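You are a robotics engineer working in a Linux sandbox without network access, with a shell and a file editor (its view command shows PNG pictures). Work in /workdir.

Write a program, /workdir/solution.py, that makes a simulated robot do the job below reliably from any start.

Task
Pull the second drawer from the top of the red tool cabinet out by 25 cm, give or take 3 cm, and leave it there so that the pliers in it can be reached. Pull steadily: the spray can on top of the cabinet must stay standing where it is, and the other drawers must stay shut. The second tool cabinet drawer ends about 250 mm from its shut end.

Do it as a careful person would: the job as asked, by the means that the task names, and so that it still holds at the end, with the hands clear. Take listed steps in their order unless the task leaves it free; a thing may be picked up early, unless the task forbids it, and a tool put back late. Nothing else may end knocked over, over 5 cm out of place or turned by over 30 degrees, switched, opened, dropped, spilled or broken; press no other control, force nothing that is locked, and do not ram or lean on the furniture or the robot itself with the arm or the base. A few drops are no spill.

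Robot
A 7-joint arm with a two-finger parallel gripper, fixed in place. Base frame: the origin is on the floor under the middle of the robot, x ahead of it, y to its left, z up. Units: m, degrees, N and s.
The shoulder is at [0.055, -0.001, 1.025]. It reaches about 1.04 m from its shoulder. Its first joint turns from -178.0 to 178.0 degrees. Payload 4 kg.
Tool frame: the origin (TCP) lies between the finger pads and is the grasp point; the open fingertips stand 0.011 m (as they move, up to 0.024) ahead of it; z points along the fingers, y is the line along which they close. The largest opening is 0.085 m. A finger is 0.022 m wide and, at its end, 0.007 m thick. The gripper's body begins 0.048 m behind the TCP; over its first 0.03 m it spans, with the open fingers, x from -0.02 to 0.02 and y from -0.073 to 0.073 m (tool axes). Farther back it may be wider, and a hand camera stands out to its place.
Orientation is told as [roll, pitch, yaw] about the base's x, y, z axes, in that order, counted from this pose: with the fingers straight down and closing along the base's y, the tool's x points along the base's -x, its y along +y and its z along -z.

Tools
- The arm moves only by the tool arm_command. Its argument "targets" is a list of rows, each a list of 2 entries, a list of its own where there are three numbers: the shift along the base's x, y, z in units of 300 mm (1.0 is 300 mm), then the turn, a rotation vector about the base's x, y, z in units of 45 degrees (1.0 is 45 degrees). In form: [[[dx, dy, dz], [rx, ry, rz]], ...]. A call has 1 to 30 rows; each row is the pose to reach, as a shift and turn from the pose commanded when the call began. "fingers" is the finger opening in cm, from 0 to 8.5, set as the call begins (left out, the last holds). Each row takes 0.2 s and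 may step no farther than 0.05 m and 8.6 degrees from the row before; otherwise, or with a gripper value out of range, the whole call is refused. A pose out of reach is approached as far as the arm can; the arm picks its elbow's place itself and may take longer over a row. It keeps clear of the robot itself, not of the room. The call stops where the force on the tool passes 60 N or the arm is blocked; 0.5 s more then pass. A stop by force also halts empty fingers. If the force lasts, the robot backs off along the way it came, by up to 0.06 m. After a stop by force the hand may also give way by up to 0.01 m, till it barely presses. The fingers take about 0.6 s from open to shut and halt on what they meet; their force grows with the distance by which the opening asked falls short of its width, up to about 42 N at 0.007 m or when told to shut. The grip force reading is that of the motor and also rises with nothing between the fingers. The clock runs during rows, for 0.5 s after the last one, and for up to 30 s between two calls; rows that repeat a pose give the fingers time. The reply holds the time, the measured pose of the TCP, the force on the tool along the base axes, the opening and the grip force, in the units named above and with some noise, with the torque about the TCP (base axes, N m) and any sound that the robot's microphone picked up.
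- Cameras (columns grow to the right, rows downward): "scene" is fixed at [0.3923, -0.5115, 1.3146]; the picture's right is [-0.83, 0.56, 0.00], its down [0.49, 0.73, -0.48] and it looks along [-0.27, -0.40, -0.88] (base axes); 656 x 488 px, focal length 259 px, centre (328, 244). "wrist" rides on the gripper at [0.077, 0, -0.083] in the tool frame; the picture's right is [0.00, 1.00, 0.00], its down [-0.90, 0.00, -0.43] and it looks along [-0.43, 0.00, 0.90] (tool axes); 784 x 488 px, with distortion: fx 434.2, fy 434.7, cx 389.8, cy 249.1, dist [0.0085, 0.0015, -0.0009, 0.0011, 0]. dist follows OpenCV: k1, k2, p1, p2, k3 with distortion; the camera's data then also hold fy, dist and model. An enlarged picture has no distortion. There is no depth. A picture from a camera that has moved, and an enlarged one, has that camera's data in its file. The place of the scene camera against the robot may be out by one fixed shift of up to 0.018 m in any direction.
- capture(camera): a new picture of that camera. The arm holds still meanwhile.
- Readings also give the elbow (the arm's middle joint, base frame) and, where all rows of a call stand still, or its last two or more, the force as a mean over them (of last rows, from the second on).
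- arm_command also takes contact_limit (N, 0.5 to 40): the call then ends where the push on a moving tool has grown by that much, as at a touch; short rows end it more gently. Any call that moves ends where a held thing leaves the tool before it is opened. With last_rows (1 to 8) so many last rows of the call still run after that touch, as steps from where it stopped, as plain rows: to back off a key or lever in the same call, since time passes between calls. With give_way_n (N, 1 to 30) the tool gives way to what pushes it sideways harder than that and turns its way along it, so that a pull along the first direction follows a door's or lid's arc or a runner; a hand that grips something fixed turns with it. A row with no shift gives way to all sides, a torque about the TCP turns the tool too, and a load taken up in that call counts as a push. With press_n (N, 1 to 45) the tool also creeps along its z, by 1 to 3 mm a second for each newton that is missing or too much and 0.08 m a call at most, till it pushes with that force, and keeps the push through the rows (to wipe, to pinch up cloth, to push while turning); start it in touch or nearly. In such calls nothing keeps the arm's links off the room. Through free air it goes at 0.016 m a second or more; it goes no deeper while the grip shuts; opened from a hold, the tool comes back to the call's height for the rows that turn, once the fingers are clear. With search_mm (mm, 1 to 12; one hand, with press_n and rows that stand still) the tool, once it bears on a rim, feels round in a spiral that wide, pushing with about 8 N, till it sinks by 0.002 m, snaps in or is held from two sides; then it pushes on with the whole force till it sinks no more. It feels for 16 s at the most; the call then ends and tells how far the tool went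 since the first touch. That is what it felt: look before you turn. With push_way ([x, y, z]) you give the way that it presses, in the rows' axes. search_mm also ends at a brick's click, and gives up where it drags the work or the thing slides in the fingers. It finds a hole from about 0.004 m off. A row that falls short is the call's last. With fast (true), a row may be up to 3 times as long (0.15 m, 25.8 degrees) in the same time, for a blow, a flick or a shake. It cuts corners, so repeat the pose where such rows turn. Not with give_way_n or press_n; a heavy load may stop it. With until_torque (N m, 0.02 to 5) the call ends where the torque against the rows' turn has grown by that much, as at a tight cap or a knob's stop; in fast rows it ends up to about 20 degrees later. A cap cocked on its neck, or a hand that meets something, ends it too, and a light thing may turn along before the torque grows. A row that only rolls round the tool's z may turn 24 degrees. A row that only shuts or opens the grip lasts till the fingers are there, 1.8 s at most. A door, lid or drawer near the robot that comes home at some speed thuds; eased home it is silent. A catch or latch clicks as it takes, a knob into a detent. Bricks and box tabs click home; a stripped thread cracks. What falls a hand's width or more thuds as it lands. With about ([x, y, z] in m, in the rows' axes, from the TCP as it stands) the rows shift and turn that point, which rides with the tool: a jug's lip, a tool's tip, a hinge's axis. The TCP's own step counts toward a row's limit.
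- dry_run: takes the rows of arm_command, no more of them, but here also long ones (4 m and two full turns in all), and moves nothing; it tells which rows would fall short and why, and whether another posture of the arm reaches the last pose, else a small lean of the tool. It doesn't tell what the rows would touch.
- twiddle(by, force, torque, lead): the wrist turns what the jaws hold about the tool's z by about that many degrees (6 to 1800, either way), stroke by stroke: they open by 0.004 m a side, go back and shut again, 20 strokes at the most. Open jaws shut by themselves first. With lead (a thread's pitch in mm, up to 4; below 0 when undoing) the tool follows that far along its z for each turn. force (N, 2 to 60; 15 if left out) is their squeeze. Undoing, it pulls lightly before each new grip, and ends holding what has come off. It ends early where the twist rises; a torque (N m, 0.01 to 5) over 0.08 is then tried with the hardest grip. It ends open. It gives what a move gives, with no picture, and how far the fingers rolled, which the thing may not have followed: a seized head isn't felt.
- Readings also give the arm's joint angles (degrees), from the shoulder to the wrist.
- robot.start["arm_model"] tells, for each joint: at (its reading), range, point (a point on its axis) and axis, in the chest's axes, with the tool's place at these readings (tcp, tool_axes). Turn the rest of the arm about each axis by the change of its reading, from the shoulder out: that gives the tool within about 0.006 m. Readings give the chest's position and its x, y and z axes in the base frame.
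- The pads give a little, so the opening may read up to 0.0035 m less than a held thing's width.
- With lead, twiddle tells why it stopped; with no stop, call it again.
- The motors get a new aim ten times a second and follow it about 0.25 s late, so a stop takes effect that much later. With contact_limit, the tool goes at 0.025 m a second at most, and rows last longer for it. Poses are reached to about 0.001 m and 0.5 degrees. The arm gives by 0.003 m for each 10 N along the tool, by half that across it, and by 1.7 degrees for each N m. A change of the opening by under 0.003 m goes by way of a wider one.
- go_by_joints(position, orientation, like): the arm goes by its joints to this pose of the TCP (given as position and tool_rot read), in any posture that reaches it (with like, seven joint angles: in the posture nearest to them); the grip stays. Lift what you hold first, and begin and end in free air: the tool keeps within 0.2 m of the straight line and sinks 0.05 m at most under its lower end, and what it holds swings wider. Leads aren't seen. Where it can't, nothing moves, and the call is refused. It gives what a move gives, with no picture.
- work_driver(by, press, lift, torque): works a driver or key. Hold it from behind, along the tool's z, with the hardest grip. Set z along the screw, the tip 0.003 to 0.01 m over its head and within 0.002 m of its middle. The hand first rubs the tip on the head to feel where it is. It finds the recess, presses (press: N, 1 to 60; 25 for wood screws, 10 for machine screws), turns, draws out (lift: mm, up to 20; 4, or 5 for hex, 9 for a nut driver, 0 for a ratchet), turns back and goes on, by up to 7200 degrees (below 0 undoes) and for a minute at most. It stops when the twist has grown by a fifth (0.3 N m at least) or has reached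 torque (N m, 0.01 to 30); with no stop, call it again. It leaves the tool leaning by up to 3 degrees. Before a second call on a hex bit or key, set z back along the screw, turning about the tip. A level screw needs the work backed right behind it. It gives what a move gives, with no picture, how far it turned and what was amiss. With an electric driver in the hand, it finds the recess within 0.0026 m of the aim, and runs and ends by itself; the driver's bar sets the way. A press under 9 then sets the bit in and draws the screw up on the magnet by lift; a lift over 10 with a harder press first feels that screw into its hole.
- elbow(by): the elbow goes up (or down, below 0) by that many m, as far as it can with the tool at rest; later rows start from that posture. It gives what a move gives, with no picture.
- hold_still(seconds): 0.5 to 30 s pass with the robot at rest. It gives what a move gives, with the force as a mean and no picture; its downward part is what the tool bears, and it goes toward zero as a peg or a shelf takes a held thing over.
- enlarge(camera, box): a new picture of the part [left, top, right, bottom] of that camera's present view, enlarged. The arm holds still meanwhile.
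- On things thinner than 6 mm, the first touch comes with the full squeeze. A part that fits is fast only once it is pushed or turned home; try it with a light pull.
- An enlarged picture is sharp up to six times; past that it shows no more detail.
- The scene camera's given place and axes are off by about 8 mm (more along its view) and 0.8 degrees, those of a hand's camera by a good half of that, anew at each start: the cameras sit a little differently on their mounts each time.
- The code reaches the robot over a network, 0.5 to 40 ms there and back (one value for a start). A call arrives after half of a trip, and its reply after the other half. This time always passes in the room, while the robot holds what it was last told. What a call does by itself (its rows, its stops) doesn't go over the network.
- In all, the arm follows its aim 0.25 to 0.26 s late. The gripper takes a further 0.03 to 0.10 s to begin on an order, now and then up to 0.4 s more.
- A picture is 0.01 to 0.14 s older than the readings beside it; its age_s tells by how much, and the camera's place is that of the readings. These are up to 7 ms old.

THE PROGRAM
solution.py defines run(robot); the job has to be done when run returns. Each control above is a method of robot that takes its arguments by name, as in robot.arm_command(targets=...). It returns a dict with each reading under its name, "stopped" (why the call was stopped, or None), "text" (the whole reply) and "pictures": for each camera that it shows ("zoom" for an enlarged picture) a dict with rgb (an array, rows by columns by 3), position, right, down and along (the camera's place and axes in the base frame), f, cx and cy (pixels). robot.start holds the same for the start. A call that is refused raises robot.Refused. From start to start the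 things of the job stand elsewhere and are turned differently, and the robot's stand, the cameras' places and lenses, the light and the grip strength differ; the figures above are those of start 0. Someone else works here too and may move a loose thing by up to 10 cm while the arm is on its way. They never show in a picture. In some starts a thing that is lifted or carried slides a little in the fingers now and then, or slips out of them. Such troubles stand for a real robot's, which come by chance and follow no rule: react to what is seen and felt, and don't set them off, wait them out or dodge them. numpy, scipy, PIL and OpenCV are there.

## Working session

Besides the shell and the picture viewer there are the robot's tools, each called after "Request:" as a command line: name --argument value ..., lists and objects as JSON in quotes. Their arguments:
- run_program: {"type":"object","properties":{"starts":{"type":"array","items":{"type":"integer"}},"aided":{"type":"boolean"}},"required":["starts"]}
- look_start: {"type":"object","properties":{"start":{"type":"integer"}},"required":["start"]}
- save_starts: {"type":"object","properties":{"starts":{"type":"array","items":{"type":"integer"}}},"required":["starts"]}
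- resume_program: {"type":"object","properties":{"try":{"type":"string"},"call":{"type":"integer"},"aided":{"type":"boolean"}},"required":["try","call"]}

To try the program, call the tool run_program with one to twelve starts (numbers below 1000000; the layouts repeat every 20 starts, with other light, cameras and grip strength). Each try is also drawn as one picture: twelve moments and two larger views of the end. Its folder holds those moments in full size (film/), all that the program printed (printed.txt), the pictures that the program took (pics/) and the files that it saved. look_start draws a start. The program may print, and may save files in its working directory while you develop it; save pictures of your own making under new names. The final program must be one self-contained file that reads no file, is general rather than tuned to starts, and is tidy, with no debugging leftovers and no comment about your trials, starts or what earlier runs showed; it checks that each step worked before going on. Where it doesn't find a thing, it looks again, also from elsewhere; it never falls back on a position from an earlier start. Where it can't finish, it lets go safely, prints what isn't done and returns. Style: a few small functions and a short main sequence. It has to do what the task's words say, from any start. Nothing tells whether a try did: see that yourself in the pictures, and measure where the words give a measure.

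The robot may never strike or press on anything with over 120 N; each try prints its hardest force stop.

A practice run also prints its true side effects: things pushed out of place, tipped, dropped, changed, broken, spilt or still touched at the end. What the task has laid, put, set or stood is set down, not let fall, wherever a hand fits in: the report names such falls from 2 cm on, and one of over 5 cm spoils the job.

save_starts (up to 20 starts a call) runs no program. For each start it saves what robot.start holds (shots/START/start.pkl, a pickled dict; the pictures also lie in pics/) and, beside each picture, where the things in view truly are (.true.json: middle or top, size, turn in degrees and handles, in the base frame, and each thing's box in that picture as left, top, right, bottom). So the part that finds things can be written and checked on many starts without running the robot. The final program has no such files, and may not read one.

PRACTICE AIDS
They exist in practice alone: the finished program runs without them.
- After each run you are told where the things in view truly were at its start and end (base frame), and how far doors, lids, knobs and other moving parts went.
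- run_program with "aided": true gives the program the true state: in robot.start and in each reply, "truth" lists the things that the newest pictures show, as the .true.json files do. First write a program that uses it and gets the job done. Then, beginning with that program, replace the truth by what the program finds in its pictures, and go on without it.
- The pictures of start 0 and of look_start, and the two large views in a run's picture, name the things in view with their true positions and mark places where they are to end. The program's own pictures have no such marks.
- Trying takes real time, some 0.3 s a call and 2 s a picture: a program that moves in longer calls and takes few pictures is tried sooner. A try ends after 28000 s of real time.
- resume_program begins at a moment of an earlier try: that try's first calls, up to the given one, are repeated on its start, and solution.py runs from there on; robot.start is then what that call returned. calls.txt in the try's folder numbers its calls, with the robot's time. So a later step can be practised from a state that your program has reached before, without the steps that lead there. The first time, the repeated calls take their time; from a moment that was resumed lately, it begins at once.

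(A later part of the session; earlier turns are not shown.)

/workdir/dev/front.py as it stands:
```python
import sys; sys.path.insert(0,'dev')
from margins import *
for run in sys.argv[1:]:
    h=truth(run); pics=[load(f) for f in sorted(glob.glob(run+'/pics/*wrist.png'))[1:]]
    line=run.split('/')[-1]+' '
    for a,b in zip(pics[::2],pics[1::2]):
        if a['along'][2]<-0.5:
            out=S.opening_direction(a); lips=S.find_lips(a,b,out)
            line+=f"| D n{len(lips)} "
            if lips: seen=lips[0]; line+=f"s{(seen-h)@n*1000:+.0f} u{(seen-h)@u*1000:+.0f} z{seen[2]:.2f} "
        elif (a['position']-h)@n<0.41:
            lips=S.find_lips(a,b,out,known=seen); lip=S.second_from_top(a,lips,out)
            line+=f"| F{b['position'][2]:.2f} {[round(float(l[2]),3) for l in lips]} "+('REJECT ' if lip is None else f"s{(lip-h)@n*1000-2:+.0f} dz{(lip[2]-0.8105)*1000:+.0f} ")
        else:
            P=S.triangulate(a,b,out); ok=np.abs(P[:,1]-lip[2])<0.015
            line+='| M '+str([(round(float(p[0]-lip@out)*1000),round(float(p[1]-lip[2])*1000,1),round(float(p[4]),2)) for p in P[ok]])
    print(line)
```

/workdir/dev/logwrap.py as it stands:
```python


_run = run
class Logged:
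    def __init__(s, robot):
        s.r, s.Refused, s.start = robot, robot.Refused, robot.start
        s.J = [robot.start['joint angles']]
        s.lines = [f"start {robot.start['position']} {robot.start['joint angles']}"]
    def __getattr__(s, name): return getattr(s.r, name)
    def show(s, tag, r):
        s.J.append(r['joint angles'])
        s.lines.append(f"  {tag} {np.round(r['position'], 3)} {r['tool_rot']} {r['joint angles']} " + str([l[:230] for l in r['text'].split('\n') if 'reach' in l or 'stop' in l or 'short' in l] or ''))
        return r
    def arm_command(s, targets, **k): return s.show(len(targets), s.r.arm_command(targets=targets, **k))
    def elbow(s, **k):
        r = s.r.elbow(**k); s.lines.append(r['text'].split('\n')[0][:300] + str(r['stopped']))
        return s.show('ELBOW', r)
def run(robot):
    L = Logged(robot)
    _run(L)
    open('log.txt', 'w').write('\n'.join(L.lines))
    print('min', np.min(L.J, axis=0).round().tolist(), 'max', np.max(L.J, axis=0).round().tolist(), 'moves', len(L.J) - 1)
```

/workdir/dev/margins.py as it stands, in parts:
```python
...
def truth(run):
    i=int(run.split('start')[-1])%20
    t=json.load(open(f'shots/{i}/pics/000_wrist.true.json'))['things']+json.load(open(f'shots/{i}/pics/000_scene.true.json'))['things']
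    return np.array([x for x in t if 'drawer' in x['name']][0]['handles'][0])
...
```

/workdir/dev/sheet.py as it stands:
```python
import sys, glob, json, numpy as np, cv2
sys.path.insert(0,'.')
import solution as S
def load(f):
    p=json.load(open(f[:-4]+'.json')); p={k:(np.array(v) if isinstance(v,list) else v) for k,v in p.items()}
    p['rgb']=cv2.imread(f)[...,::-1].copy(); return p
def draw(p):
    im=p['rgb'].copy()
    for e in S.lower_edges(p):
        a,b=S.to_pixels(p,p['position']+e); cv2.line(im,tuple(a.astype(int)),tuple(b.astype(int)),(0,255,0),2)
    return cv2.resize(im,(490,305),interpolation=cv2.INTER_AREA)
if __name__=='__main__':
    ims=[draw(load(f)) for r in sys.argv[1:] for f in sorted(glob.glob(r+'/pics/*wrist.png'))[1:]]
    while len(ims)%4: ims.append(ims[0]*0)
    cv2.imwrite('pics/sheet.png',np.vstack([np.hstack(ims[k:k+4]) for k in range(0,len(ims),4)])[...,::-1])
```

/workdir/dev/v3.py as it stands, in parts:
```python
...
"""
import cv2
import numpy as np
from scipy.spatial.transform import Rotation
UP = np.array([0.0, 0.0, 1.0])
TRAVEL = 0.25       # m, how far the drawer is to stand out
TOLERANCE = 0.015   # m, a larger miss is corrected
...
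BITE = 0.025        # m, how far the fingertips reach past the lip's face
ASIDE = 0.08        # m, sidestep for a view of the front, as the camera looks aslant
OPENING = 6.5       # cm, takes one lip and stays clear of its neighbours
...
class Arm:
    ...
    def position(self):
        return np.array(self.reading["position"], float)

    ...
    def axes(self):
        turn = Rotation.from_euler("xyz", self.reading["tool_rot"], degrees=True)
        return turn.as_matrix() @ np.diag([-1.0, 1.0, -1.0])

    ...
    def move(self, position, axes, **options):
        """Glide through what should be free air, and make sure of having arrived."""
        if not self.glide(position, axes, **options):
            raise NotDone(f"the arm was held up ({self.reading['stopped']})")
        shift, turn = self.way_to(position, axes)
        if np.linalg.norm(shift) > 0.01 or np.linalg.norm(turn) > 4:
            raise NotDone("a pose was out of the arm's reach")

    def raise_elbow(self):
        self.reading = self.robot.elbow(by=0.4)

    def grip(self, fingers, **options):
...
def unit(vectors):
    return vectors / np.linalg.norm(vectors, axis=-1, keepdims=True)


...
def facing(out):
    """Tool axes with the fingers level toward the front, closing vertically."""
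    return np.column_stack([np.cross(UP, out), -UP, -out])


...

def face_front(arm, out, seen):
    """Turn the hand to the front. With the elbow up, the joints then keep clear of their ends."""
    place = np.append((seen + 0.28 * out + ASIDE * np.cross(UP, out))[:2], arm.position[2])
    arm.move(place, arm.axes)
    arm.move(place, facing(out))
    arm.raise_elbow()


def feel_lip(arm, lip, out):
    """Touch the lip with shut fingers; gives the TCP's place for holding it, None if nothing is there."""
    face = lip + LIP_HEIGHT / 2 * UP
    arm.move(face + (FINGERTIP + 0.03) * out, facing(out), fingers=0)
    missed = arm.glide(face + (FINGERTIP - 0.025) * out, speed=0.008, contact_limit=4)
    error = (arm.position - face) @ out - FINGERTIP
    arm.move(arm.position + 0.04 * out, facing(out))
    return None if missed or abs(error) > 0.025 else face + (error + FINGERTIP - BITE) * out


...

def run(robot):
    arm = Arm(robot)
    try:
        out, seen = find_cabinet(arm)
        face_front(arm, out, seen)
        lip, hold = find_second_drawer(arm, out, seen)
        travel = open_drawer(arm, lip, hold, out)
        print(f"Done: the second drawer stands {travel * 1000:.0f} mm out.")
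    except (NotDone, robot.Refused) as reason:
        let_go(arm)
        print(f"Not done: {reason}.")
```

```bash
cd /workdir && for r in runs/019_*; do echo $r; grep -B3 -A1 ELBOW $r/log.txt | grep -v '^t:' | cut -c1-110; done; python3 dev/front.py runs/019_*
```

```text
runs/019_start1001
  5 [ 0.092 -0.574  0.979] [0.1, 0.0, 0.0] [-88.8, 39.6, -3.8, 61.6, 2.5, 79.0, -94.7] 
  20 [ 0.091 -0.573  0.979] [-90.1, -0.2, 45.1] [-161.5, 98.3, -86.7, 113.6, 12.9, 2.8, -4.2] 
  ELBOW [ 0.091 -0.574  0.98 ] [-90.1, -0.2, 45.1] [-152.7, 69.7, -54.3, 113.9, -92.3, 40.0, 86.1] ['out of re
  5 [ 0.092 -0.573  0.848] [-90.2, 0.2, 45.0] [-149.6, 86.0, -45.5, 107.4, -86.8, 44.0, 96.1] 
runs/019_start1014
  5 [ 0.034 -0.571  1.021] [0.2, 0.0, 0.0] [-88.1, 38.0, 10.1, 57.0, -6.2, 85.7, -83.5] 
  20 [ 0.034 -0.57   1.024] [-90.1, -0.1, 44.7] [-153.9, 57.9, -45.3, 109.7, -85.1, 52.2, 69.5] 
  ELBOW [ 0.034 -0.571  1.024] [-90.0, 0.0, 44.7] [-134.9, 48.0, -14.7, 110.3, -95.6, 76.1, 69.0] ['out of rea
  4 [ 0.035 -0.571  0.924] [-90.2, 0.0, 44.7] [-133.3, 61.8, -12.3, 108.1, -95.9, 78.2, 80.6] 
runs/019_start1030
  4 [ 0.042 -0.639  0.939] [0.0, 0.0, 0.0] [-92.2, 51.2, -1.3, 46.0, 1.1, 82.8, -88.8] 
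  20 [ 0.04  -0.639  0.935] [-89.8, -0.1, 44.6] [-158.2, 101.9, -85.9, 96.3, 3.8, 16.0, 8.7] 
  ELBOW [ 0.04  -0.64   0.936] [-90.0, -0.1, 45.0] [-131.3, 63.3, -18.4, 97.0, -96.0, 70.6, 71.7] ['out of rea
  4 [ 0.04  -0.638  0.845] [-90.0, 0.0, 44.5] [-130.2, 74.6, -16.3, 92.6, -96.2, 72.6, 78.8] 
runs/019_start1035
  6 [ 0.032 -0.505  1.003] [0.1, 0.0, 0.0] [-84.0, 29.0, 15.5, 76.4, -7.6, 75.7, -80.5] 
  20 [ 0.034 -0.505  1.004] [-89.9, 0.0, 45.0] [-143.9, 49.3, -18.6, 119.9, -90.3, 75.5, 78.1] 
  ELBOW [ 0.034 -0.505  1.003] [-89.9, 0.0, 45.0] [-139.0, 48.2, -11.6, 120.1, -91.8, 80.7, 78.0] ['out of rea
  3 [ 0.034 -0.506  0.928] [-90.5, -0.1, 45.1] [-137.8, 60.2, -9.7, 117.6, -91.6, 82.0, 87.6] 
runs/019_start1059
  4 [-0.038 -0.572  0.992] [0.2, 0.0, 0.0] [-102.0, 40.2, -4.8, 58.3, 3.2, 81.8, -82.2] 
  20 [-0.042 -0.572  0.998] [-90.1, 0.1, 45.2] [-169.9, 83.8, -75.1, 98.7, -31.3, 31.6, 31.2] 
  ELBOW [-0.042 -0.572  0.998] [-90.0, 0.1, 45.2] [-133.1, 52.9, -1.1, 100.1, -91.8, 88.1, 63.2] ['out of reac
  3 [-0.04  -0.573  0.938] [-90.1, 0.1, 45.2] [-132.7, 60.6, -0.9, 98.7, -92.2, 88.5, 69.4] 
runs/019_start1067
  5 [ 0.031 -0.578  0.945] [0.1, 0.0, 0.0] [-86.0, 41.4, 14.3, 65.2, -9.7, 74.6, -80.6] 
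  20 [ 0.03  -0.579  0.944] [-89.8, -0.1, 45.2] [-165.9, 97.0, -80.1, 105.5, -17.2, 16.1, 27.5] 
  ELBOW [ 0.03  -0.578  0.944] [-90.1, 0.2, 45.5] [-130.9, 58.7, -8.8, 106.5, -96.1, 80.8, 76.1] ['out of reac
  4 [ 0.032 -0.579  0.843] [-90.0, -0.2, 45.2] [-129.7, 72.6, -7.2, 101.0, -96.6, 82.4, 84.1] 
runs/019_start1079
  4 [-0.045 -0.569  0.92 ] [0.2, 0.0, 0.0] [-93.7, 42.5, 13.6, 67.8, -9.6, 71.0, -73.1] 
  20 [-0.045 -0.567  0.923] [-90.4, 0.1, 45.0] [-168.3, 87.2, -64.4, 97.1, -41.0, 36.7, 47.4] 
  ELBOW [-0.045 -0.567  0.923] [-90.3, 0.0, 44.9] [-135.7, 62.8, -4.1, 98.5, -90.1, 86.4, 71.3] ['out of reach
  3 [-0.045 -0.568  0.84 ] [-90.0, 0.2, 45.1] [-135.1, 73.5, -3.3, 93.0, -90.0, 86.7, 76.8] 
runs/019_start57915
  5 [ 0.026 -0.505  0.997] [0.2, 0.0, 0.0] [-64.8, 35.2, 51.8, 78.0, -27.3, 79.8, -63.8] 
  20 [ 0.027 -0.506  1.   ] [-90.1, -0.2, 45.7] [-125.6, 48.2, 8.2, 118.7, -94.6, 95.3, 76.1] 
  ELBOW [ 0.027 -0.506  1.001] [-90.1, -0.2, 45.7] [-125.5, 48.1, 8.3, 118.8, -94.6, 95.3, 76.0] ['out of reac
  3 [ 0.026 -0.504  0.929] [-90.4, 0.3, 45.2] [-126.6, 59.2, 6.9, 117.4, -95.1, 96.0, 86.2] 
019_start1001 | D n3 s+9 u+14 z0.63 | D n4 s+7 u+11 z0.73 | F0.78 [0.907, 0.813, 0.72, 0.628, 0.531] s+12 dz+3 | M [(249, 0.4, 0.88)]
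019_start1014 | D n4 s+1 u-31 z0.80 | D n5 s+0 u-0 z0.80 | F0.85 [0.904, 0.81, 0.718, 0.622, 0.529] s-10 dz-0 | M [(248, -1.4, 0.89)]
019_start1030 | D n2 s-3 u-3 z0.54 | D n4 s-4 u-6 z0.72 | F0.77 [0.907, 0.813, 0.72, 0.623, 0.537] s+3 dz+3 | M [(245, -0.6, 0.88)]
019_start1035 | D n4 s-2 u-65 z0.90 | D n5 s-3 u+3 z0.81 | F0.86 [0.905, 0.811, 0.718, 0.625, 0.535] s-5 dz+1 | M [(246, -0.6, 0.9)]
019_start1059 | D n3 s+3 u+5 z0.63 | D n5 s+2 u+2 z0.82 | F0.87 [0.906, 0.812, 0.719, 0.623, 0.527] s+4 dz+2 | M [(250, 0.1, 0.88)]
019_start1067 | D n2 s-1 u+7 z0.54 | D n4 s-2 u+5 z0.72 | F0.77 [0.911, 0.818, 0.724, 0.631, 0.535] s+2 dz+7 | M [(248, -1.0, 0.99)]
019_start1079 | D n3 s+7 u-152 z0.82 | D n4 s+7 u+9 z0.72 | D n4 s+8 u+3 z0.72 | F0.77 [0.903, 0.809, 0.716, 0.623, 0.528] s+4 dz-1 | M [(251, 1.3, 0.85)]
019_start57915 | D n2 s+1 u-153 z0.81 | D n5 s+3 u+6 z0.81 | D n4 s+2 u+6 z0.81 | F0.86 [0.906, 0.813, 0.721, 0.626, 0.53] s-2 dz+2 | M [(246, -0.9, 0.84)]
```

```bash
cd /workdir && python3 - <<'E'
p='dev/v3.py'; s=open(p).read()
def rep(a,b):
    global s
    assert s.count(a)==1,a
    s=s.replace(a,b)
a=s.index('def face_front'); b=s.index('def feel_lip')
s=s[:a]+'''def face_front(arm, out, seen):
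    """Turn the hand to the front. Rising meanwhile, with the elbow up, keeps the joints clear of their ends."""
    place = seen + 0.3 * out + ASIDE * np.cross(UP, out)
    arm.move(np.append(place[:2], arm.position[2] + 0.25), facing(out))
    arm.raise_elbow()


'''+s[b:]
rep("ASIDE = 0.08 ","ASIDE = 0.06 ")
open(p,'w').write(s)
E
cat dev/v3.py dev/logwrap.py > solution.py; python3 -c "import solution"
```

```text
(no output)
```

Request:
run_program --starts '[1001,1030,1079,57915,1035,1067,1059,1075]' --aided true

```text
start 1001: the program ran to its end; ended at 60 s after 35 calls; force stops 0; side effects: none; picture: runs/020_start1001/film.png
truly, at the start (base frame, m): second tool cabinet drawer middle [0.475, -0.828, 0.779], slid to 0.0 (shut 0.0, open 0.375); spray can middle [0.392, -0.984, 1.049], turned -63.0 degrees
truly, at the end (base frame, m): second tool cabinet drawer middle [0.3, -0.653, 0.779], slid to 0.2471 (shut 0.0, open 0.375); spray can middle [0.392, -0.984, 1.049], turned -63.0 degrees; pliers middle [0.347, -0.741, 0.766], turned -102.0 degrees
truly, parts that move: second tool cabinet drawer slides from 0 (shut) to 375 (open) mm: 0 at the start, 0 to 247.1 on the way, 247.1 at the end; top tool cabinet drawer slides from 0 (shut) to 375 (open) mm: 0 at the start, 0 to 0 on the way, 0 at the end; third tool cabinet drawer slides from 0 (shut) to 375 (open) mm: 0 at the start, 0 to 0 on the way, 0 at the end; fourth tool cabinet drawer slides from 0 (shut) to 375 (open) mm: 0 at the start, 0 to 0 on the way, 0 at the end; fifth tool cabinet drawer slides from 0 (shut) to 375 (open) mm: 0 at the start, 0 to 0 on the way, 0 at the end
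Done: the second drawer stands 249 mm out.
min [-134.0, 19.0, -26.0, 68.0, -129.0, 61.0, -99.0] max [-84.0, 82.0, 4.0, 120.0, 2.0, 89.0, 108.0] moves 19

start 1030: the program ran to its end; ended at 62 s after 35 calls; force stops 0; side effects: none; picture: runs/020_start1030/film.png
truly, at the start (base frame, m): second tool cabinet drawer middle [0.404, -0.899, 0.779], slid to 0.0 (shut 0.0, open 0.375); spray can middle [0.275, -0.995, 1.049], turned -67.0 degrees
truly, at the end (base frame, m): second tool cabinet drawer middle [0.229, -0.724, 0.779], slid to 0.247 (shut 0.0, open 0.375); spray can middle [0.275, -0.995, 1.049], turned -67.0 degrees; pliers middle [0.276, -0.812, 0.766], turned -102.0 degrees
truly, parts that move: second tool cabinet drawer slides from 0 (shut) to 375 (open) mm: 0 at the start, 0 to 247 on the way, 247 at the end; top tool cabinet drawer slides from 0 (shut) to 375 (open) mm: 0 at the start, 0 to 0 on the way, 0 at the end; third tool cabinet drawer slides from 0 (shut) to 375 (open) mm: 0 at the start, 0 to 0 on the way, 0 at the end; fourth tool cabinet drawer slides from 0 (shut) to 375 (open) mm: 0 at the start, 0 to 0 on the way, 0 at the end; fifth tool cabinet drawer slides from 0 (shut) to 375 (open) mm: 0 at the start, 0 to 0 on the way, 0 at the end
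Done: the second drawer stands 245 mm out.
min [-158.0, 26.0, -64.0, 60.0, -120.0, 42.0, -93.0] max [-89.0, 83.0, 2.0, 106.0, 1.0, 86.0, 93.0] moves 19

start 1079: the program ran to its end; ended at 65 s after 41 calls; force stops 0; side effects: none; picture: runs/020_start1079/film.png
truly, at the start (base frame, m): second tool cabinet drawer middle [0.333, -0.828, 0.779], slid to 0.0 (shut 0.0, open 0.375); spray can middle [0.108, -0.927, 1.049], turned -176.0 degrees
truly, at the end (base frame, m): second tool cabinet drawer middle [0.158, -0.653, 0.779], slid to 0.2478 (shut 0.0, open 0.375); spray can middle [0.108, -0.927, 1.049], turned -176.0 degrees; pliers middle [0.205, -0.74, 0.766], turned -102.0 degrees
truly, parts that move: second tool cabinet drawer slides from 0 (shut) to 375 (open) mm: 0 at the start, 0 to 247.8 on the way, 247.8 at the end; top tool cabinet drawer slides from 0 (shut) to 375 (open) mm: 0 at the start, 0 to 0 on the way, 0 at the end; third tool cabinet drawer slides from 0 (shut) to 375 (open) mm: 0 at the start, 0 to 0 on the way, 0 at the end; fourth tool cabinet drawer slides from 0 (shut) to 375 (open) mm: 0 at the start, 0 to 0 on the way, 0 at the end; fifth tool cabinet drawer slides from 0 (shut) to 375 (open) mm: 0 at the start, 0 to 0 on the way, 0 at the end
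Done: the second drawer stands 249 mm out.
min [-148.0, 14.0, -18.0, 79.0, -117.0, 50.0, -128.0] max [-51.0, 82.0, 14.0, 117.0, -1.0, 96.0, 92.0] moves 21

start 57915: the program ran to its end; ended at 64 s after 41 calls; force stops 0; side effects: none; picture: runs/020_start57915/film.png
truly, at the start (base frame, m): second tool cabinet drawer middle [0.404, -0.758, 0.779], slid to 0.0 (shut 0.0, open 0.375); spray can middle [0.205, -0.982, 1.049], turned -17.0 degrees
truly, at the end (base frame, m): second tool cabinet drawer middle [0.228, -0.582, 0.779], slid to 0.248 (shut 0.0, open 0.375); spray can middle [0.205, -0.982, 1.049], turned -17.0 degrees; pliers middle [0.276, -0.669, 0.766], turned -102.0 degrees
truly, parts that move: second tool cabinet drawer slides from 0 (shut) to 375 (open) mm: 0 at the start, 0 to 248 on the way, 248 at the end; top tool cabinet drawer slides from 0 (shut) to 375 (open) mm: 0 at the start, 0 to 0 on the way, 0 at the end; third tool cabinet drawer slides from 0 (shut) to 375 (open) mm: 0 at the start, 0 to 0 on the way, 0 at the end; fourth tool cabinet drawer slides from 0 (shut) to 375 (open) mm: 0 at the start, 0 to 0 on the way, 0 at the end; fifth tool cabinet drawer slides from 0 (shut) to 375 (open) mm: 0 at the start, 0 to 0 on the way, 0 at the end
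Done: the second drawer stands 250 mm out.
min [-53.0, -89.0, 38.0, 75.0, -116.0, 48.0, -138.0] max [57.0, 25.0, 154.0, 122.0, 1.0, 85.0, 116.0] moves 21

start 1035: the program ran to its end; ended at 58 s after 35 calls; force stops 0; side effects: none; picture: runs/020_start1035/film.png
truly, at the start (base frame, m): second tool cabinet drawer middle [0.404, -0.758, 0.779], slid to 0.0 (shut 0.0, open 0.375); spray can middle [0.205, -0.982, 1.049], turned -17.0 degrees
truly, at the end (base frame, m): second tool cabinet drawer middle [0.229, -0.582, 0.779], slid to 0.2476 (shut 0.0, open 0.375); spray can middle [0.205, -0.982, 1.049], turned -17.0 degrees; pliers middle [0.276, -0.67, 0.766], turned -102.0 degrees
truly, parts that move: second tool cabinet drawer slides from 0 (shut) to 375 (open) mm: 0 at the start, 0 to 247.6 on the way, 247.6 at the end; top tool cabinet drawer slides from 0 (shut) to 375 (open) mm: 0 at the start, 0 to 0 on the way, 0 at the end; third tool cabinet drawer slides from 0 (shut) to 375 (open) mm: 0 at the start, 0 to 0 on the way, 0 at the end; fourth tool cabinet drawer slides from 0 (shut) to 375 (open) mm: 0 at the start, 0 to 0 on the way, 0 at the end; fifth tool cabinet drawer slides from 0 (shut) to 375 (open) mm: 0 at the start, 0 to 0 on the way, 0 at the end
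Done: the second drawer stands 250 mm out.
min [-75.0, -90.0, 1.0, 83.0, -117.0, 51.0, -124.0] max [57.0, 16.0, 154.0, 124.0, -0.0, 82.0, 119.0] moves 19

start 1067: the program ran to its end; ended at 59 s after 35 calls; force stops 0; side effects: none; picture: runs/020_start1067/film.png
truly, at the start (base frame, m): second tool cabinet drawer middle [0.404, -0.828, 0.779], slid to 0.0 (shut 0.0, open 0.375); spray can middle [0.337, -0.988, 1.049], turned 89.0 degrees
truly, at the end (base frame, m): second tool cabinet drawer middle [0.229, -0.654, 0.779], slid to 0.2469 (shut 0.0, open 0.375); spray can middle [0.337, -0.988, 1.049], turned 89.0 degrees; pliers middle [0.276, -0.741, 0.766], turned -102.0 degrees
truly, parts that move: second tool cabinet drawer slides from 0 (shut) to 375 (open) mm: 0 at the start, 0 to 246.9 on the way, 246.9 at the end; top tool cabinet drawer slides from 0 (shut) to 375 (open) mm: 0 at the start, 0 to 0 on the way, 0 at the end; third tool cabinet drawer slides from 0 (shut) to 375 (open) mm: 0 at the start, 0 to 0 on the way, 0 at the end; fourth tool cabinet drawer slides from 0 (shut) to 375 (open) mm: 0 at the start, 0 to 0 on the way, 0 at the end; fifth tool cabinet drawer slides from 0 (shut) to 375 (open) mm: 0 at the start, 0 to 0 on the way, 0 at the end
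Done: the second drawer stands 245 mm out.
min [-139.0, 26.0, -24.0, 75.0, -122.0, 62.0, -85.0] max [-80.0, 82.0, 20.0, 114.0, -7.0, 90.0, 100.0] moves 19

start 1059: the program ran to its end; ended at 60 s after 35 calls; force stops 0; side effects: none; picture: runs/020_start1059/film.png
truly, at the start (base frame, m): second tool cabinet drawer middle [0.333, -0.828, 0.779], slid to 0.0 (shut 0.0, open 0.375); spray can middle [0.108, -0.927, 1.049], turned -176.0 degrees
truly, at the end (base frame, m): second tool cabinet drawer middle [0.159, -0.654, 0.779], slid to 0.2465 (shut 0.0, open 0.375); spray can middle [0.108, -0.927, 1.049], turned -176.0 degrees; pliers middle [0.206, -0.741, 0.766], turned -102.0 degrees
truly, parts that move: second tool cabinet drawer slides from 0 (shut) to 375 (open) mm: 0 at the start, 0 to 246.5 on the way, 246.5 at the end; top tool cabinet drawer slides from 0 (shut) to 375 (open) mm: 0 at the start, 0 to 0 on the way, 0 at the end; third tool cabinet drawer slides from 0 (shut) to 375 (open) mm: 0 at the start, 0 to 0 on the way, 0 at the end; fourth tool cabinet drawer slides from 0 (shut) to 375 (open) mm: 0 at the start, 0 to 0 on the way, 0 at the end; fifth tool cabinet drawer slides from 0 (shut) to 375 (open) mm: 0 at the start, 0 to 0 on the way, 0 at the end
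Done: the second drawer stands 248 mm out.
min [-152.0, 14.0, -26.0, 67.0, -114.0, 63.0, -85.0] max [-100.0, 81.0, 4.0, 106.0, 2.0, 91.0, 92.0] moves 19

start 1075: the program ran to its end; ended at 58 s after 35 calls; force stops 0; side effects: none; picture: runs/020_start1075/film.png
truly, at the start (base frame, m): second tool cabinet drawer middle [0.404, -0.757, 0.779], slid to 0.0 (shut 0.0, open 0.375); spray can middle [0.205, -0.981, 1.049], turned -17.0 degrees
truly, at the end (base frame, m): second tool cabinet drawer middle [0.229, -0.582, 0.779], slid to 0.2475 (shut 0.0, open 0.375); spray can middle [0.205, -0.981, 1.049], turned -17.0 degrees; pliers middle [0.276, -0.67, 0.766], turned -102.0 degrees
truly, parts that move: second tool cabinet drawer slides from 0 (shut) to 375 (open) mm: 0 at the start, 0 to 247.5 on the way, 247.5 at the end; top tool cabinet drawer slides from 0 (shut) to 375 (open) mm: 0 at the start, 0 to 0 on the way, 0 at the end; third tool cabinet drawer slides from 0 (shut) to 375 (open) mm: 0 at the start, 0 to 0 on the way, 0 at the end; fourth tool cabinet drawer slides from 0 (shut) to 375 (open) mm: 0 at the start, 0 to 0 on the way, 0 at the end; fifth tool cabinet drawer slides from 0 (shut) to 375 (open) mm: 0 at the start, 0 to 0 on the way, 0 at the end
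Done: the second drawer stands 246 mm out.
min [-138.0, 11.0, -10.0, 80.0, -132.0, 71.0, -91.0] max [-93.0, 79.0, 18.0, 124.0, 1.0, 104.0, 112.0] moves 19
```

```bash
cd /workdir && for r in runs/020_*; do echo $r; grep -B3 -A2 ELBOW $r/log.txt | grep -v '^t:' | cut -c1-110; done; python3 dev/front.py runs/020_*
```

```text
runs/020_start1001
  4 [ 0.083 -0.453  0.979] [-0.1, -0.1, -0.1] [-90.4, 23.1, -4.4, 90.1, 1.8, 66.8, -94.4] 
  20 [ 0.088 -0.548  1.229] [-90.0, 0.0, 44.8] [-134.2, 19.7, -18.2, 109.6, -97.1, 72.1, 40.5] 
  ELBOW [ 0.088 -0.548  1.229] [-90.1, 0.0, 44.8] [-134.2, 19.7, -18.2, 109.6, -97.1, 72.1, 40.5] ['out of rea
  13 [ 0.106 -0.559  0.849] [-90.1, 0.0, 44.8] [-126.5, 72.3, -12.5, 111.9, -103.5, 79.3, 96.4] 
  3 [ 0.103 -0.562  0.776] [-90.1, 0.0, 44.8] [-126.2, 82.5, -11.5, 104.1, -101.8, 80.1, 98.6] 
runs/020_start1030
  4 [ 0.034 -0.52   0.938] [0.0, -0.1, 0.0] [-93.6, 33.7, -1.0, 80.3, 0.5, 66.0, -87.4] 
  20 [ 0.04  -0.611  1.188] [-90.0, -0.2, 44.8] [-158.2, 48.1, -64.2, 97.2, -72.8, 41.8, 37.4] 
  ELBOW [ 0.04  -0.61   1.188] [-90.0, -0.2, 44.8] [-132.0, 31.8, -15.6, 98.3, -94.5, 72.1, 40.9] ['out of rea
  12 [ 0.055 -0.624  0.845] [-90.0, -0.1, 44.8] [-126.5, 73.3, -11.2, 96.2, -100.0, 77.5, 81.3] 
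  3 [ 0.054 -0.625  0.776] [-90.3, 0.3, 44.8] [-126.3, 82.8, -10.7, 89.3, -98.9, 78.5, 84.1] 
runs/020_start1035
  4 [ 0.072 -0.335  1.003] [0.0, -0.1, 0.0] [-74.6, 6.4, 15.3, 108.2, -2.0, 65.5, -89.4] 
  20 [ 0.033 -0.478  1.252] [-89.9, 0.2, 45.0] [-10.7, -34.4, 98.6, 113.1, -71.5, 53.0, 30.2] 
  ELBOW [ 0.034 -0.477  1.253] [-89.9, 0.2, 45.0] [13.9, -15.5, 144.3, 112.6, -84.7, 81.8, 35.3] ['out of reac
  11 [ 0.049 -0.49   0.928] [-90.1, -0.2, 45.1] [24.3, -65.0, 150.7, 122.8, -84.0, 63.4, 91.4] 
  3 [ 0.048 -0.491  0.858] [-90.4, -0.1, 45.0] [23.3, -77.0, 150.8, 117.8, -80.5, 60.1, 96.6] 
runs/020_start1059
  4 [-0.051 -0.456  0.994] [-0.1, -0.1, 0.0] [-107.5, 24.5, -5.3, 85.1, 2.2, 70.5, -78.1] 
  20 [-0.039 -0.544  1.246] [-89.9, -0.1, 45.3] [-152.2, 28.5, -26.5, 93.4, -82.1, 78.5, 29.1] 
  ELBOW [-0.038 -0.544  1.246] [-89.8, -0.1, 45.3] [-145.7, 26.9, -16.5, 93.7, -85.3, 82.9, 29.5] ['out of rea
  11 [-0.025 -0.558  0.935] [-90.2, 0.0, 45.2] [-140.3, 61.2, -12.4, 102.7, -87.5, 79.6, 73.2] 
  3 [-0.024 -0.56   0.87 ] [-90.2, 0.0, 45.2] [-139.3, 69.9, -11.2, 99.0, -87.3, 80.1, 78.3] 
runs/020_start1067
  4 [ 0.021 -0.456  0.944] [0.0, -0.1, 0.0] [-84.4, 25.8, 15.6, 93.4, -7.7, 61.8, -77.9] 
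  20 [ 0.029 -0.551  1.194] [-90.2, 0.0, 45.2] [-135.8, 26.6, -12.2, 105.9, -92.8, 79.2, 42.7] 
  ELBOW [ 0.029 -0.551  1.194] [-90.2, 0.0, 45.2] [-135.8, 26.6, -12.1, 105.9, -92.8, 79.2, 42.7] ['out of rea
  12 [ 0.044 -0.563  0.842] [-90.0, 0.0, 45.3] [-131.1, 72.6, -9.2, 104.6, -95.9, 81.0, 87.9] 
  3 [ 0.045 -0.564  0.771] [-90.0, 0.0, 45.4] [-130.2, 82.4, -7.9, 97.7, -95.5, 82.2, 90.8] 
runs/020_start1075
  4 [ 0.015 -0.372  1.025] [0.0, -0.1, 0.0] [-98.0, 10.6, -1.0, 98.6, 0.1, 70.8, -83.0] 
  20 [ 0.024 -0.463  1.277] [-90.1, 0.1, 44.8] [-121.3, 11.1, 18.0, 110.2, -91.0, 95.0, 30.9] 
  ELBOW [ 0.024 -0.462  1.277] [-90.1, 0.0, 44.9] [-121.3, 11.1, 18.0, 110.2, -91.1, 95.1, 30.9] ['out of reac
  12 [ 0.041 -0.479  0.935] [-90.2, 0.1, 44.9] [-122.6, 58.5, 13.4, 123.3, -95.4, 101.6, 90.1] 
  3 [ 0.037 -0.476  0.864] [-90.0, 0.0, 45.3] [-126.5, 69.2, 8.9, 118.4, -94.0, 98.9, 96.6] 
runs/020_start1079
  4 [-0.056 -0.45   0.921] [0.0, -0.1, -0.1] [-96.1, 28.2, 12.8, 94.2, -7.2, 58.5, -68.8] 
  20 [-0.046 -0.539  1.172] [-89.9, 0.1, 45.0] [-147.5, 33.4, -18.0, 99.5, -84.3, 81.5, 41.6] 
  ELBOW [-0.046 -0.539  1.172] [-89.9, 0.1, 45.0] [-138.1, 32.0, -3.8, 99.9, -88.5, 88.5, 42.0] ['out of reach
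  12 [-0.032 -0.553  0.84 ] [-90.2, -0.2, 44.8] [-134.8, 73.0, -2.5, 97.3, -90.7, 87.7, 80.2] 
  3 [-0.031 -0.553  0.772] [-89.9, 0.0, 45.0] [-134.3, 82.0, -2.0, 90.9, -90.7, 87.9, 82.9] 
runs/020_start57915
  4 [ 0.018 -0.387  0.998] [0.0, -0.1, 0.0] [-53.3, 19.1, 57.6, 101.1, -17.3, 69.3, -64.3] 
  20 [ 0.023 -0.477  1.248] [-90.0, -0.1, 45.6] [-10.6, -40.2, 95.1, 112.0, -65.4, 48.5, 26.8] 
  ELBOW [ 0.024 -0.476  1.248] [-90.0, -0.1, 45.6] [9.6, -18.3, 138.9, 111.5, -82.3, 80.2, 35.2] ['out of reac
  11 [ 0.038 -0.49   0.93 ] [-90.1, -0.1, 45.7] [23.8, -64.3, 151.1, 121.1, -81.8, 64.2, 88.4] 
  3 [ 0.04  -0.492  0.859] [-90.2, 0.0, 45.1] [22.8, -76.4, 151.1, 117.0, -79.3, 60.4, 94.9] 
020_start1001 | D n3 s+8 u+13 z0.63 | D n4 s+7 u+13 z0.73 | F0.78 [0.907, 0.813, 0.72, 0.628, 0.532] s+12 dz+3 | M [(249, 0.1, 0.88)]
020_start1030 | D n2 s-3 u-3 z0.54 | D n4 s-3 u-6 z0.73 | F0.78 [0.907, 0.813, 0.72, 0.624, 0.538] s+3 dz+3 | M [(245, -0.4, 0.88)]
020_start1035 | D n4 s-1 u-65 z0.90 | D n5 s-3 u+3 z0.81 | F0.86 [0.905, 0.811, 0.716, 0.623, 0.53] s-8 dz+1 | M [(250, -0.2, 0.9)]
020_start1059 | D n3 s+3 u+6 z0.63 | D n5 s+1 u+2 z0.82 | F0.87 [0.906, 0.813, 0.719, 0.625, 0.53] s+6 dz+2 | M [(248, -0.7, 0.89)]
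020_start1067 | D n2 s-0 u+7 z0.54 | D n3 s-1 u+6 z0.72 | F0.77 [0.91, 0.818, 0.724, 0.632, 0.536] s+3 dz+7 | M [(245, -0.8, 0.96)]
020_start1075 | D n4 s+14 u+1 z0.72 | D n5 s+13 u+1 z0.81 | F0.86 [0.898, 0.805, 0.712, 0.62, 0.527] s+3 dz-5 | M [(246, 0.4, 0.76), (248, 0.6, 0.22)]
020_start1079 | D n3 s+7 u-152 z0.82 | D n4 s+10 u+8 z0.72 | D n4 s+9 u+4 z0.72 | F0.77 [0.903, 0.809, 0.716, 0.624, 0.53] s+6 dz-1 | M [(249, 0.9, 0.85)]
020_start57915 | D n2 s+2 u-153 z0.81 | D n5 s+1 u+7 z0.81 | D n6 s+3 u+7 z0.81 | F0.86 [0.906, 0.812, 0.719, 0.624, 0.528] s-4 dz+2 | M [(250, -0.4, 0.87)]
```

```bash
cd /workdir && cat > dev/fk.py <<'E'
import sys; sys.path.insert(0,'dev')
from margins import *
import pickle, ast
from scipy.spatial.transform import Rotation as R
from scipy.optimize import least_squares
M=pickle.load(open('shots/0/start.pkl','rb'))['arm_model']; chest=np.array([0,0,1.0248])
def fk(q):
    Rm=np.eye(3); t=np.zeros(3); pts=[]
    for k in range(7):
        p=Rm@np.array(M['point'][k])+t; a=Rm@np.array(M['axis'][k]); pts.append(p+chest)
        r=R.from_rotvec(a*np.radians(q[k]-M['at'][k])).as_matrix()
        Rm=r@Rm; t=r@(t-p)+p
    return Rm@np.array(M['tcp'])+t+chest, Rm@np.array(M['tool_axes']).T, pts
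def ik(p,A,q0):
    def f(q):
        P,B,_=fk(q); return np.r_[(P-p)*1000,R.from_matrix(B@A.T).as_rotvec(degrees=True)*10,q[2]*1.0]
    return least_squares(f,q0).x
if __name__=='__main__':
  np.set_printoptions(precision=2,suppress=True,linewidth=160)
  for run in sys.argv[1:]:
    h=truth(run); L=[l for l in open(run+'/log.txt') if not l.startswith('t:')]
    k=[i for i,l in enumerate(L) if 'ELBOW' in l][0]
    q0=np.array(ast.literal_eval(re.findall(r'\[[^\]]*\]',L[k-2])[2])); P0=fk(q0)[0]
    goal=np.append((h+0.3*n+0.06*u)[:2],P0[2])
    q1=ik(goal,S.facing(n),[-135,55,0,110,-90,85,75])
    path=[fk(q0+(q1-q0)*t) for t in np.linspace(0,1,21)]
    T=np.array([p[0] for p in path]); d=S.unit(goal-P0); dev=np.linalg.norm((T-P0)-np.outer(np.clip((T-P0)@d,0,np.linalg.norm(goal-P0)),d),axis=1)
    print(run,q0.round(),q1.round(),'s min %.2f'%((T-h)@n).min(),'u %.2f..%.2f'%(((T-h)@u).min(),((T-h)@u).max()),'dz %.2f'%(T[:,2].min()-P0[2]),'dev %.2f'%dev.max())
E
python3 dev/fk.py runs/020_*
```

```text
runs/020_start1001 [-90.  23.  -4.  90.   2.  67. -94.] [-118.   51.   -0.  122. -106.   88.   83.] s min 0.28 u -0.14..0.06 dz -0.05 dev 0.16
runs/020_start1030 [-94.  34.  -1.  80.   0.  66. -87.] [-122.   60.   -0.  102. -102.   86.   72.] s min 0.27 u -0.12..0.06 dz -0.05 dev 0.13
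runs/020_start1035 [-75.   6.  15. 108.  -2.  66. -89.] [-134.   47.   -0.  125.  -91.   90.   81.] s min 0.27 u -0.15..0.06 dz -0.05 dev 0.11
runs/020_start1059 [-108.   24.   -5.   85.    2.   70.  -78.] [-134.   52.   -0.  105.  -91.   90.   67.] s min 0.27 u -0.09..0.06 dz -0.05 dev 0.13
runs/020_start1067 [-84.  26.  16.  93.  -8.  62. -78.] [-127.   57.   -0.  113.  -98.   89.   80.] s min 0.28 u -0.10..0.06 dz -0.06 dev 0.13
runs/020_start1075 [-98.  11.  -1.  99.   0.  71. -83.] [-134.   43.   -0.  125.  -91.   90.   78.] s min 0.28 u -0.11..0.06 dz -0.05 dev 0.13
runs/020_start1079 [-96.  28.  13.  94.  -7.  58. -69.] [-134.   62.   -0.  103.  -91.   90.   75.] s min 0.28 u -0.09..0.06 dz -0.06 dev 0.13
runs/020_start57915 [-53.  19.  58. 101. -17.  69. -64.] [-134.   47.    0.  125.  -91.   90.   82.] s min 0.28 u -0.07..0.06 dz -0.08 dev 0.13
```

```bash
cd /workdir && python3 - <<'E'
p='dev/v3.py'; s=open(p).read()
def rep(a,b):
    global s
    assert s.count(a)==1,a
    s=s.replace(a,b)
a=s.index('def face_front'); b=s.index('def feel_lip')
s=s[:a]+'''def face_front(arm, out, seen):
    """Turn the hand to the front, well clear of it."""
    place = seen + 0.3 * out + ASIDE * np.cross(UP, out)
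    arm.swing(np.append(place[:2], arm.position[2] + 0.05), facing(out))


'''+s[b:]
rep('''    def raise_elbow(self):
        self.reading = self.robot.elbow(by=0.4)
''','''    def swing(self, position, axes):
        """Go to a pose by the joints, into a posture that leaves them room; straight where that is refused."""
        wrist = position - 0.3 * axes[:, 2]
        like = [float(np.degrees(np.arctan2(wrist[1], wrist[0]))), *ELBOW_UP]
        angles = Rotation.from_matrix(axes @ FINGERS_DOWN).as_euler("xyz", degrees=True)
        with suppress(self.robot.Refused):
            self.reading = self.robot.go_by_joints(position=position.tolist(), orientation=angles.tolist(), like=like)
        self.move(position, axes)
''')
rep("turn.as_matrix() @ np.diag([-1.0, 1.0, -1.0])","turn.as_matrix() @ FINGERS_DOWN")
rep("import cv2\n","from contextlib import suppress\n\nimport cv2\n")
rep('''TRAVEL = 0.25 ''','''FINGERS_DOWN = np.diag([-1.0, 1.0, -1.0])  # tool axes at zero roll, pitch and yaw
ELBOW_UP = [50, 0, 110, -90, 90, 75]       # degrees, joints 2 to 7 with the hand level and across the arm
TRAVEL = 0.25 ''')
open(p,'w').write(s)
p='dev/logwrap.py'; s=open(p).read()
rep('''def run(robot):''','''    def go_by_joints(s, **k):
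        try: r = s.r.go_by_joints(**k)
        except s.Refused as e:
            print('REFUSED', e); raise
        s.lines.append(r['text'].split('\\n')[0][:300] + str(r['stopped']))
        return s.show('ELBOW-JOINTS', r)
def run(robot):''')
open(p,'w').write(s)
E
cat dev/v3.py dev/logwrap.py > solution.py; python3 -c "import solution"
```

```text
(no output)
```

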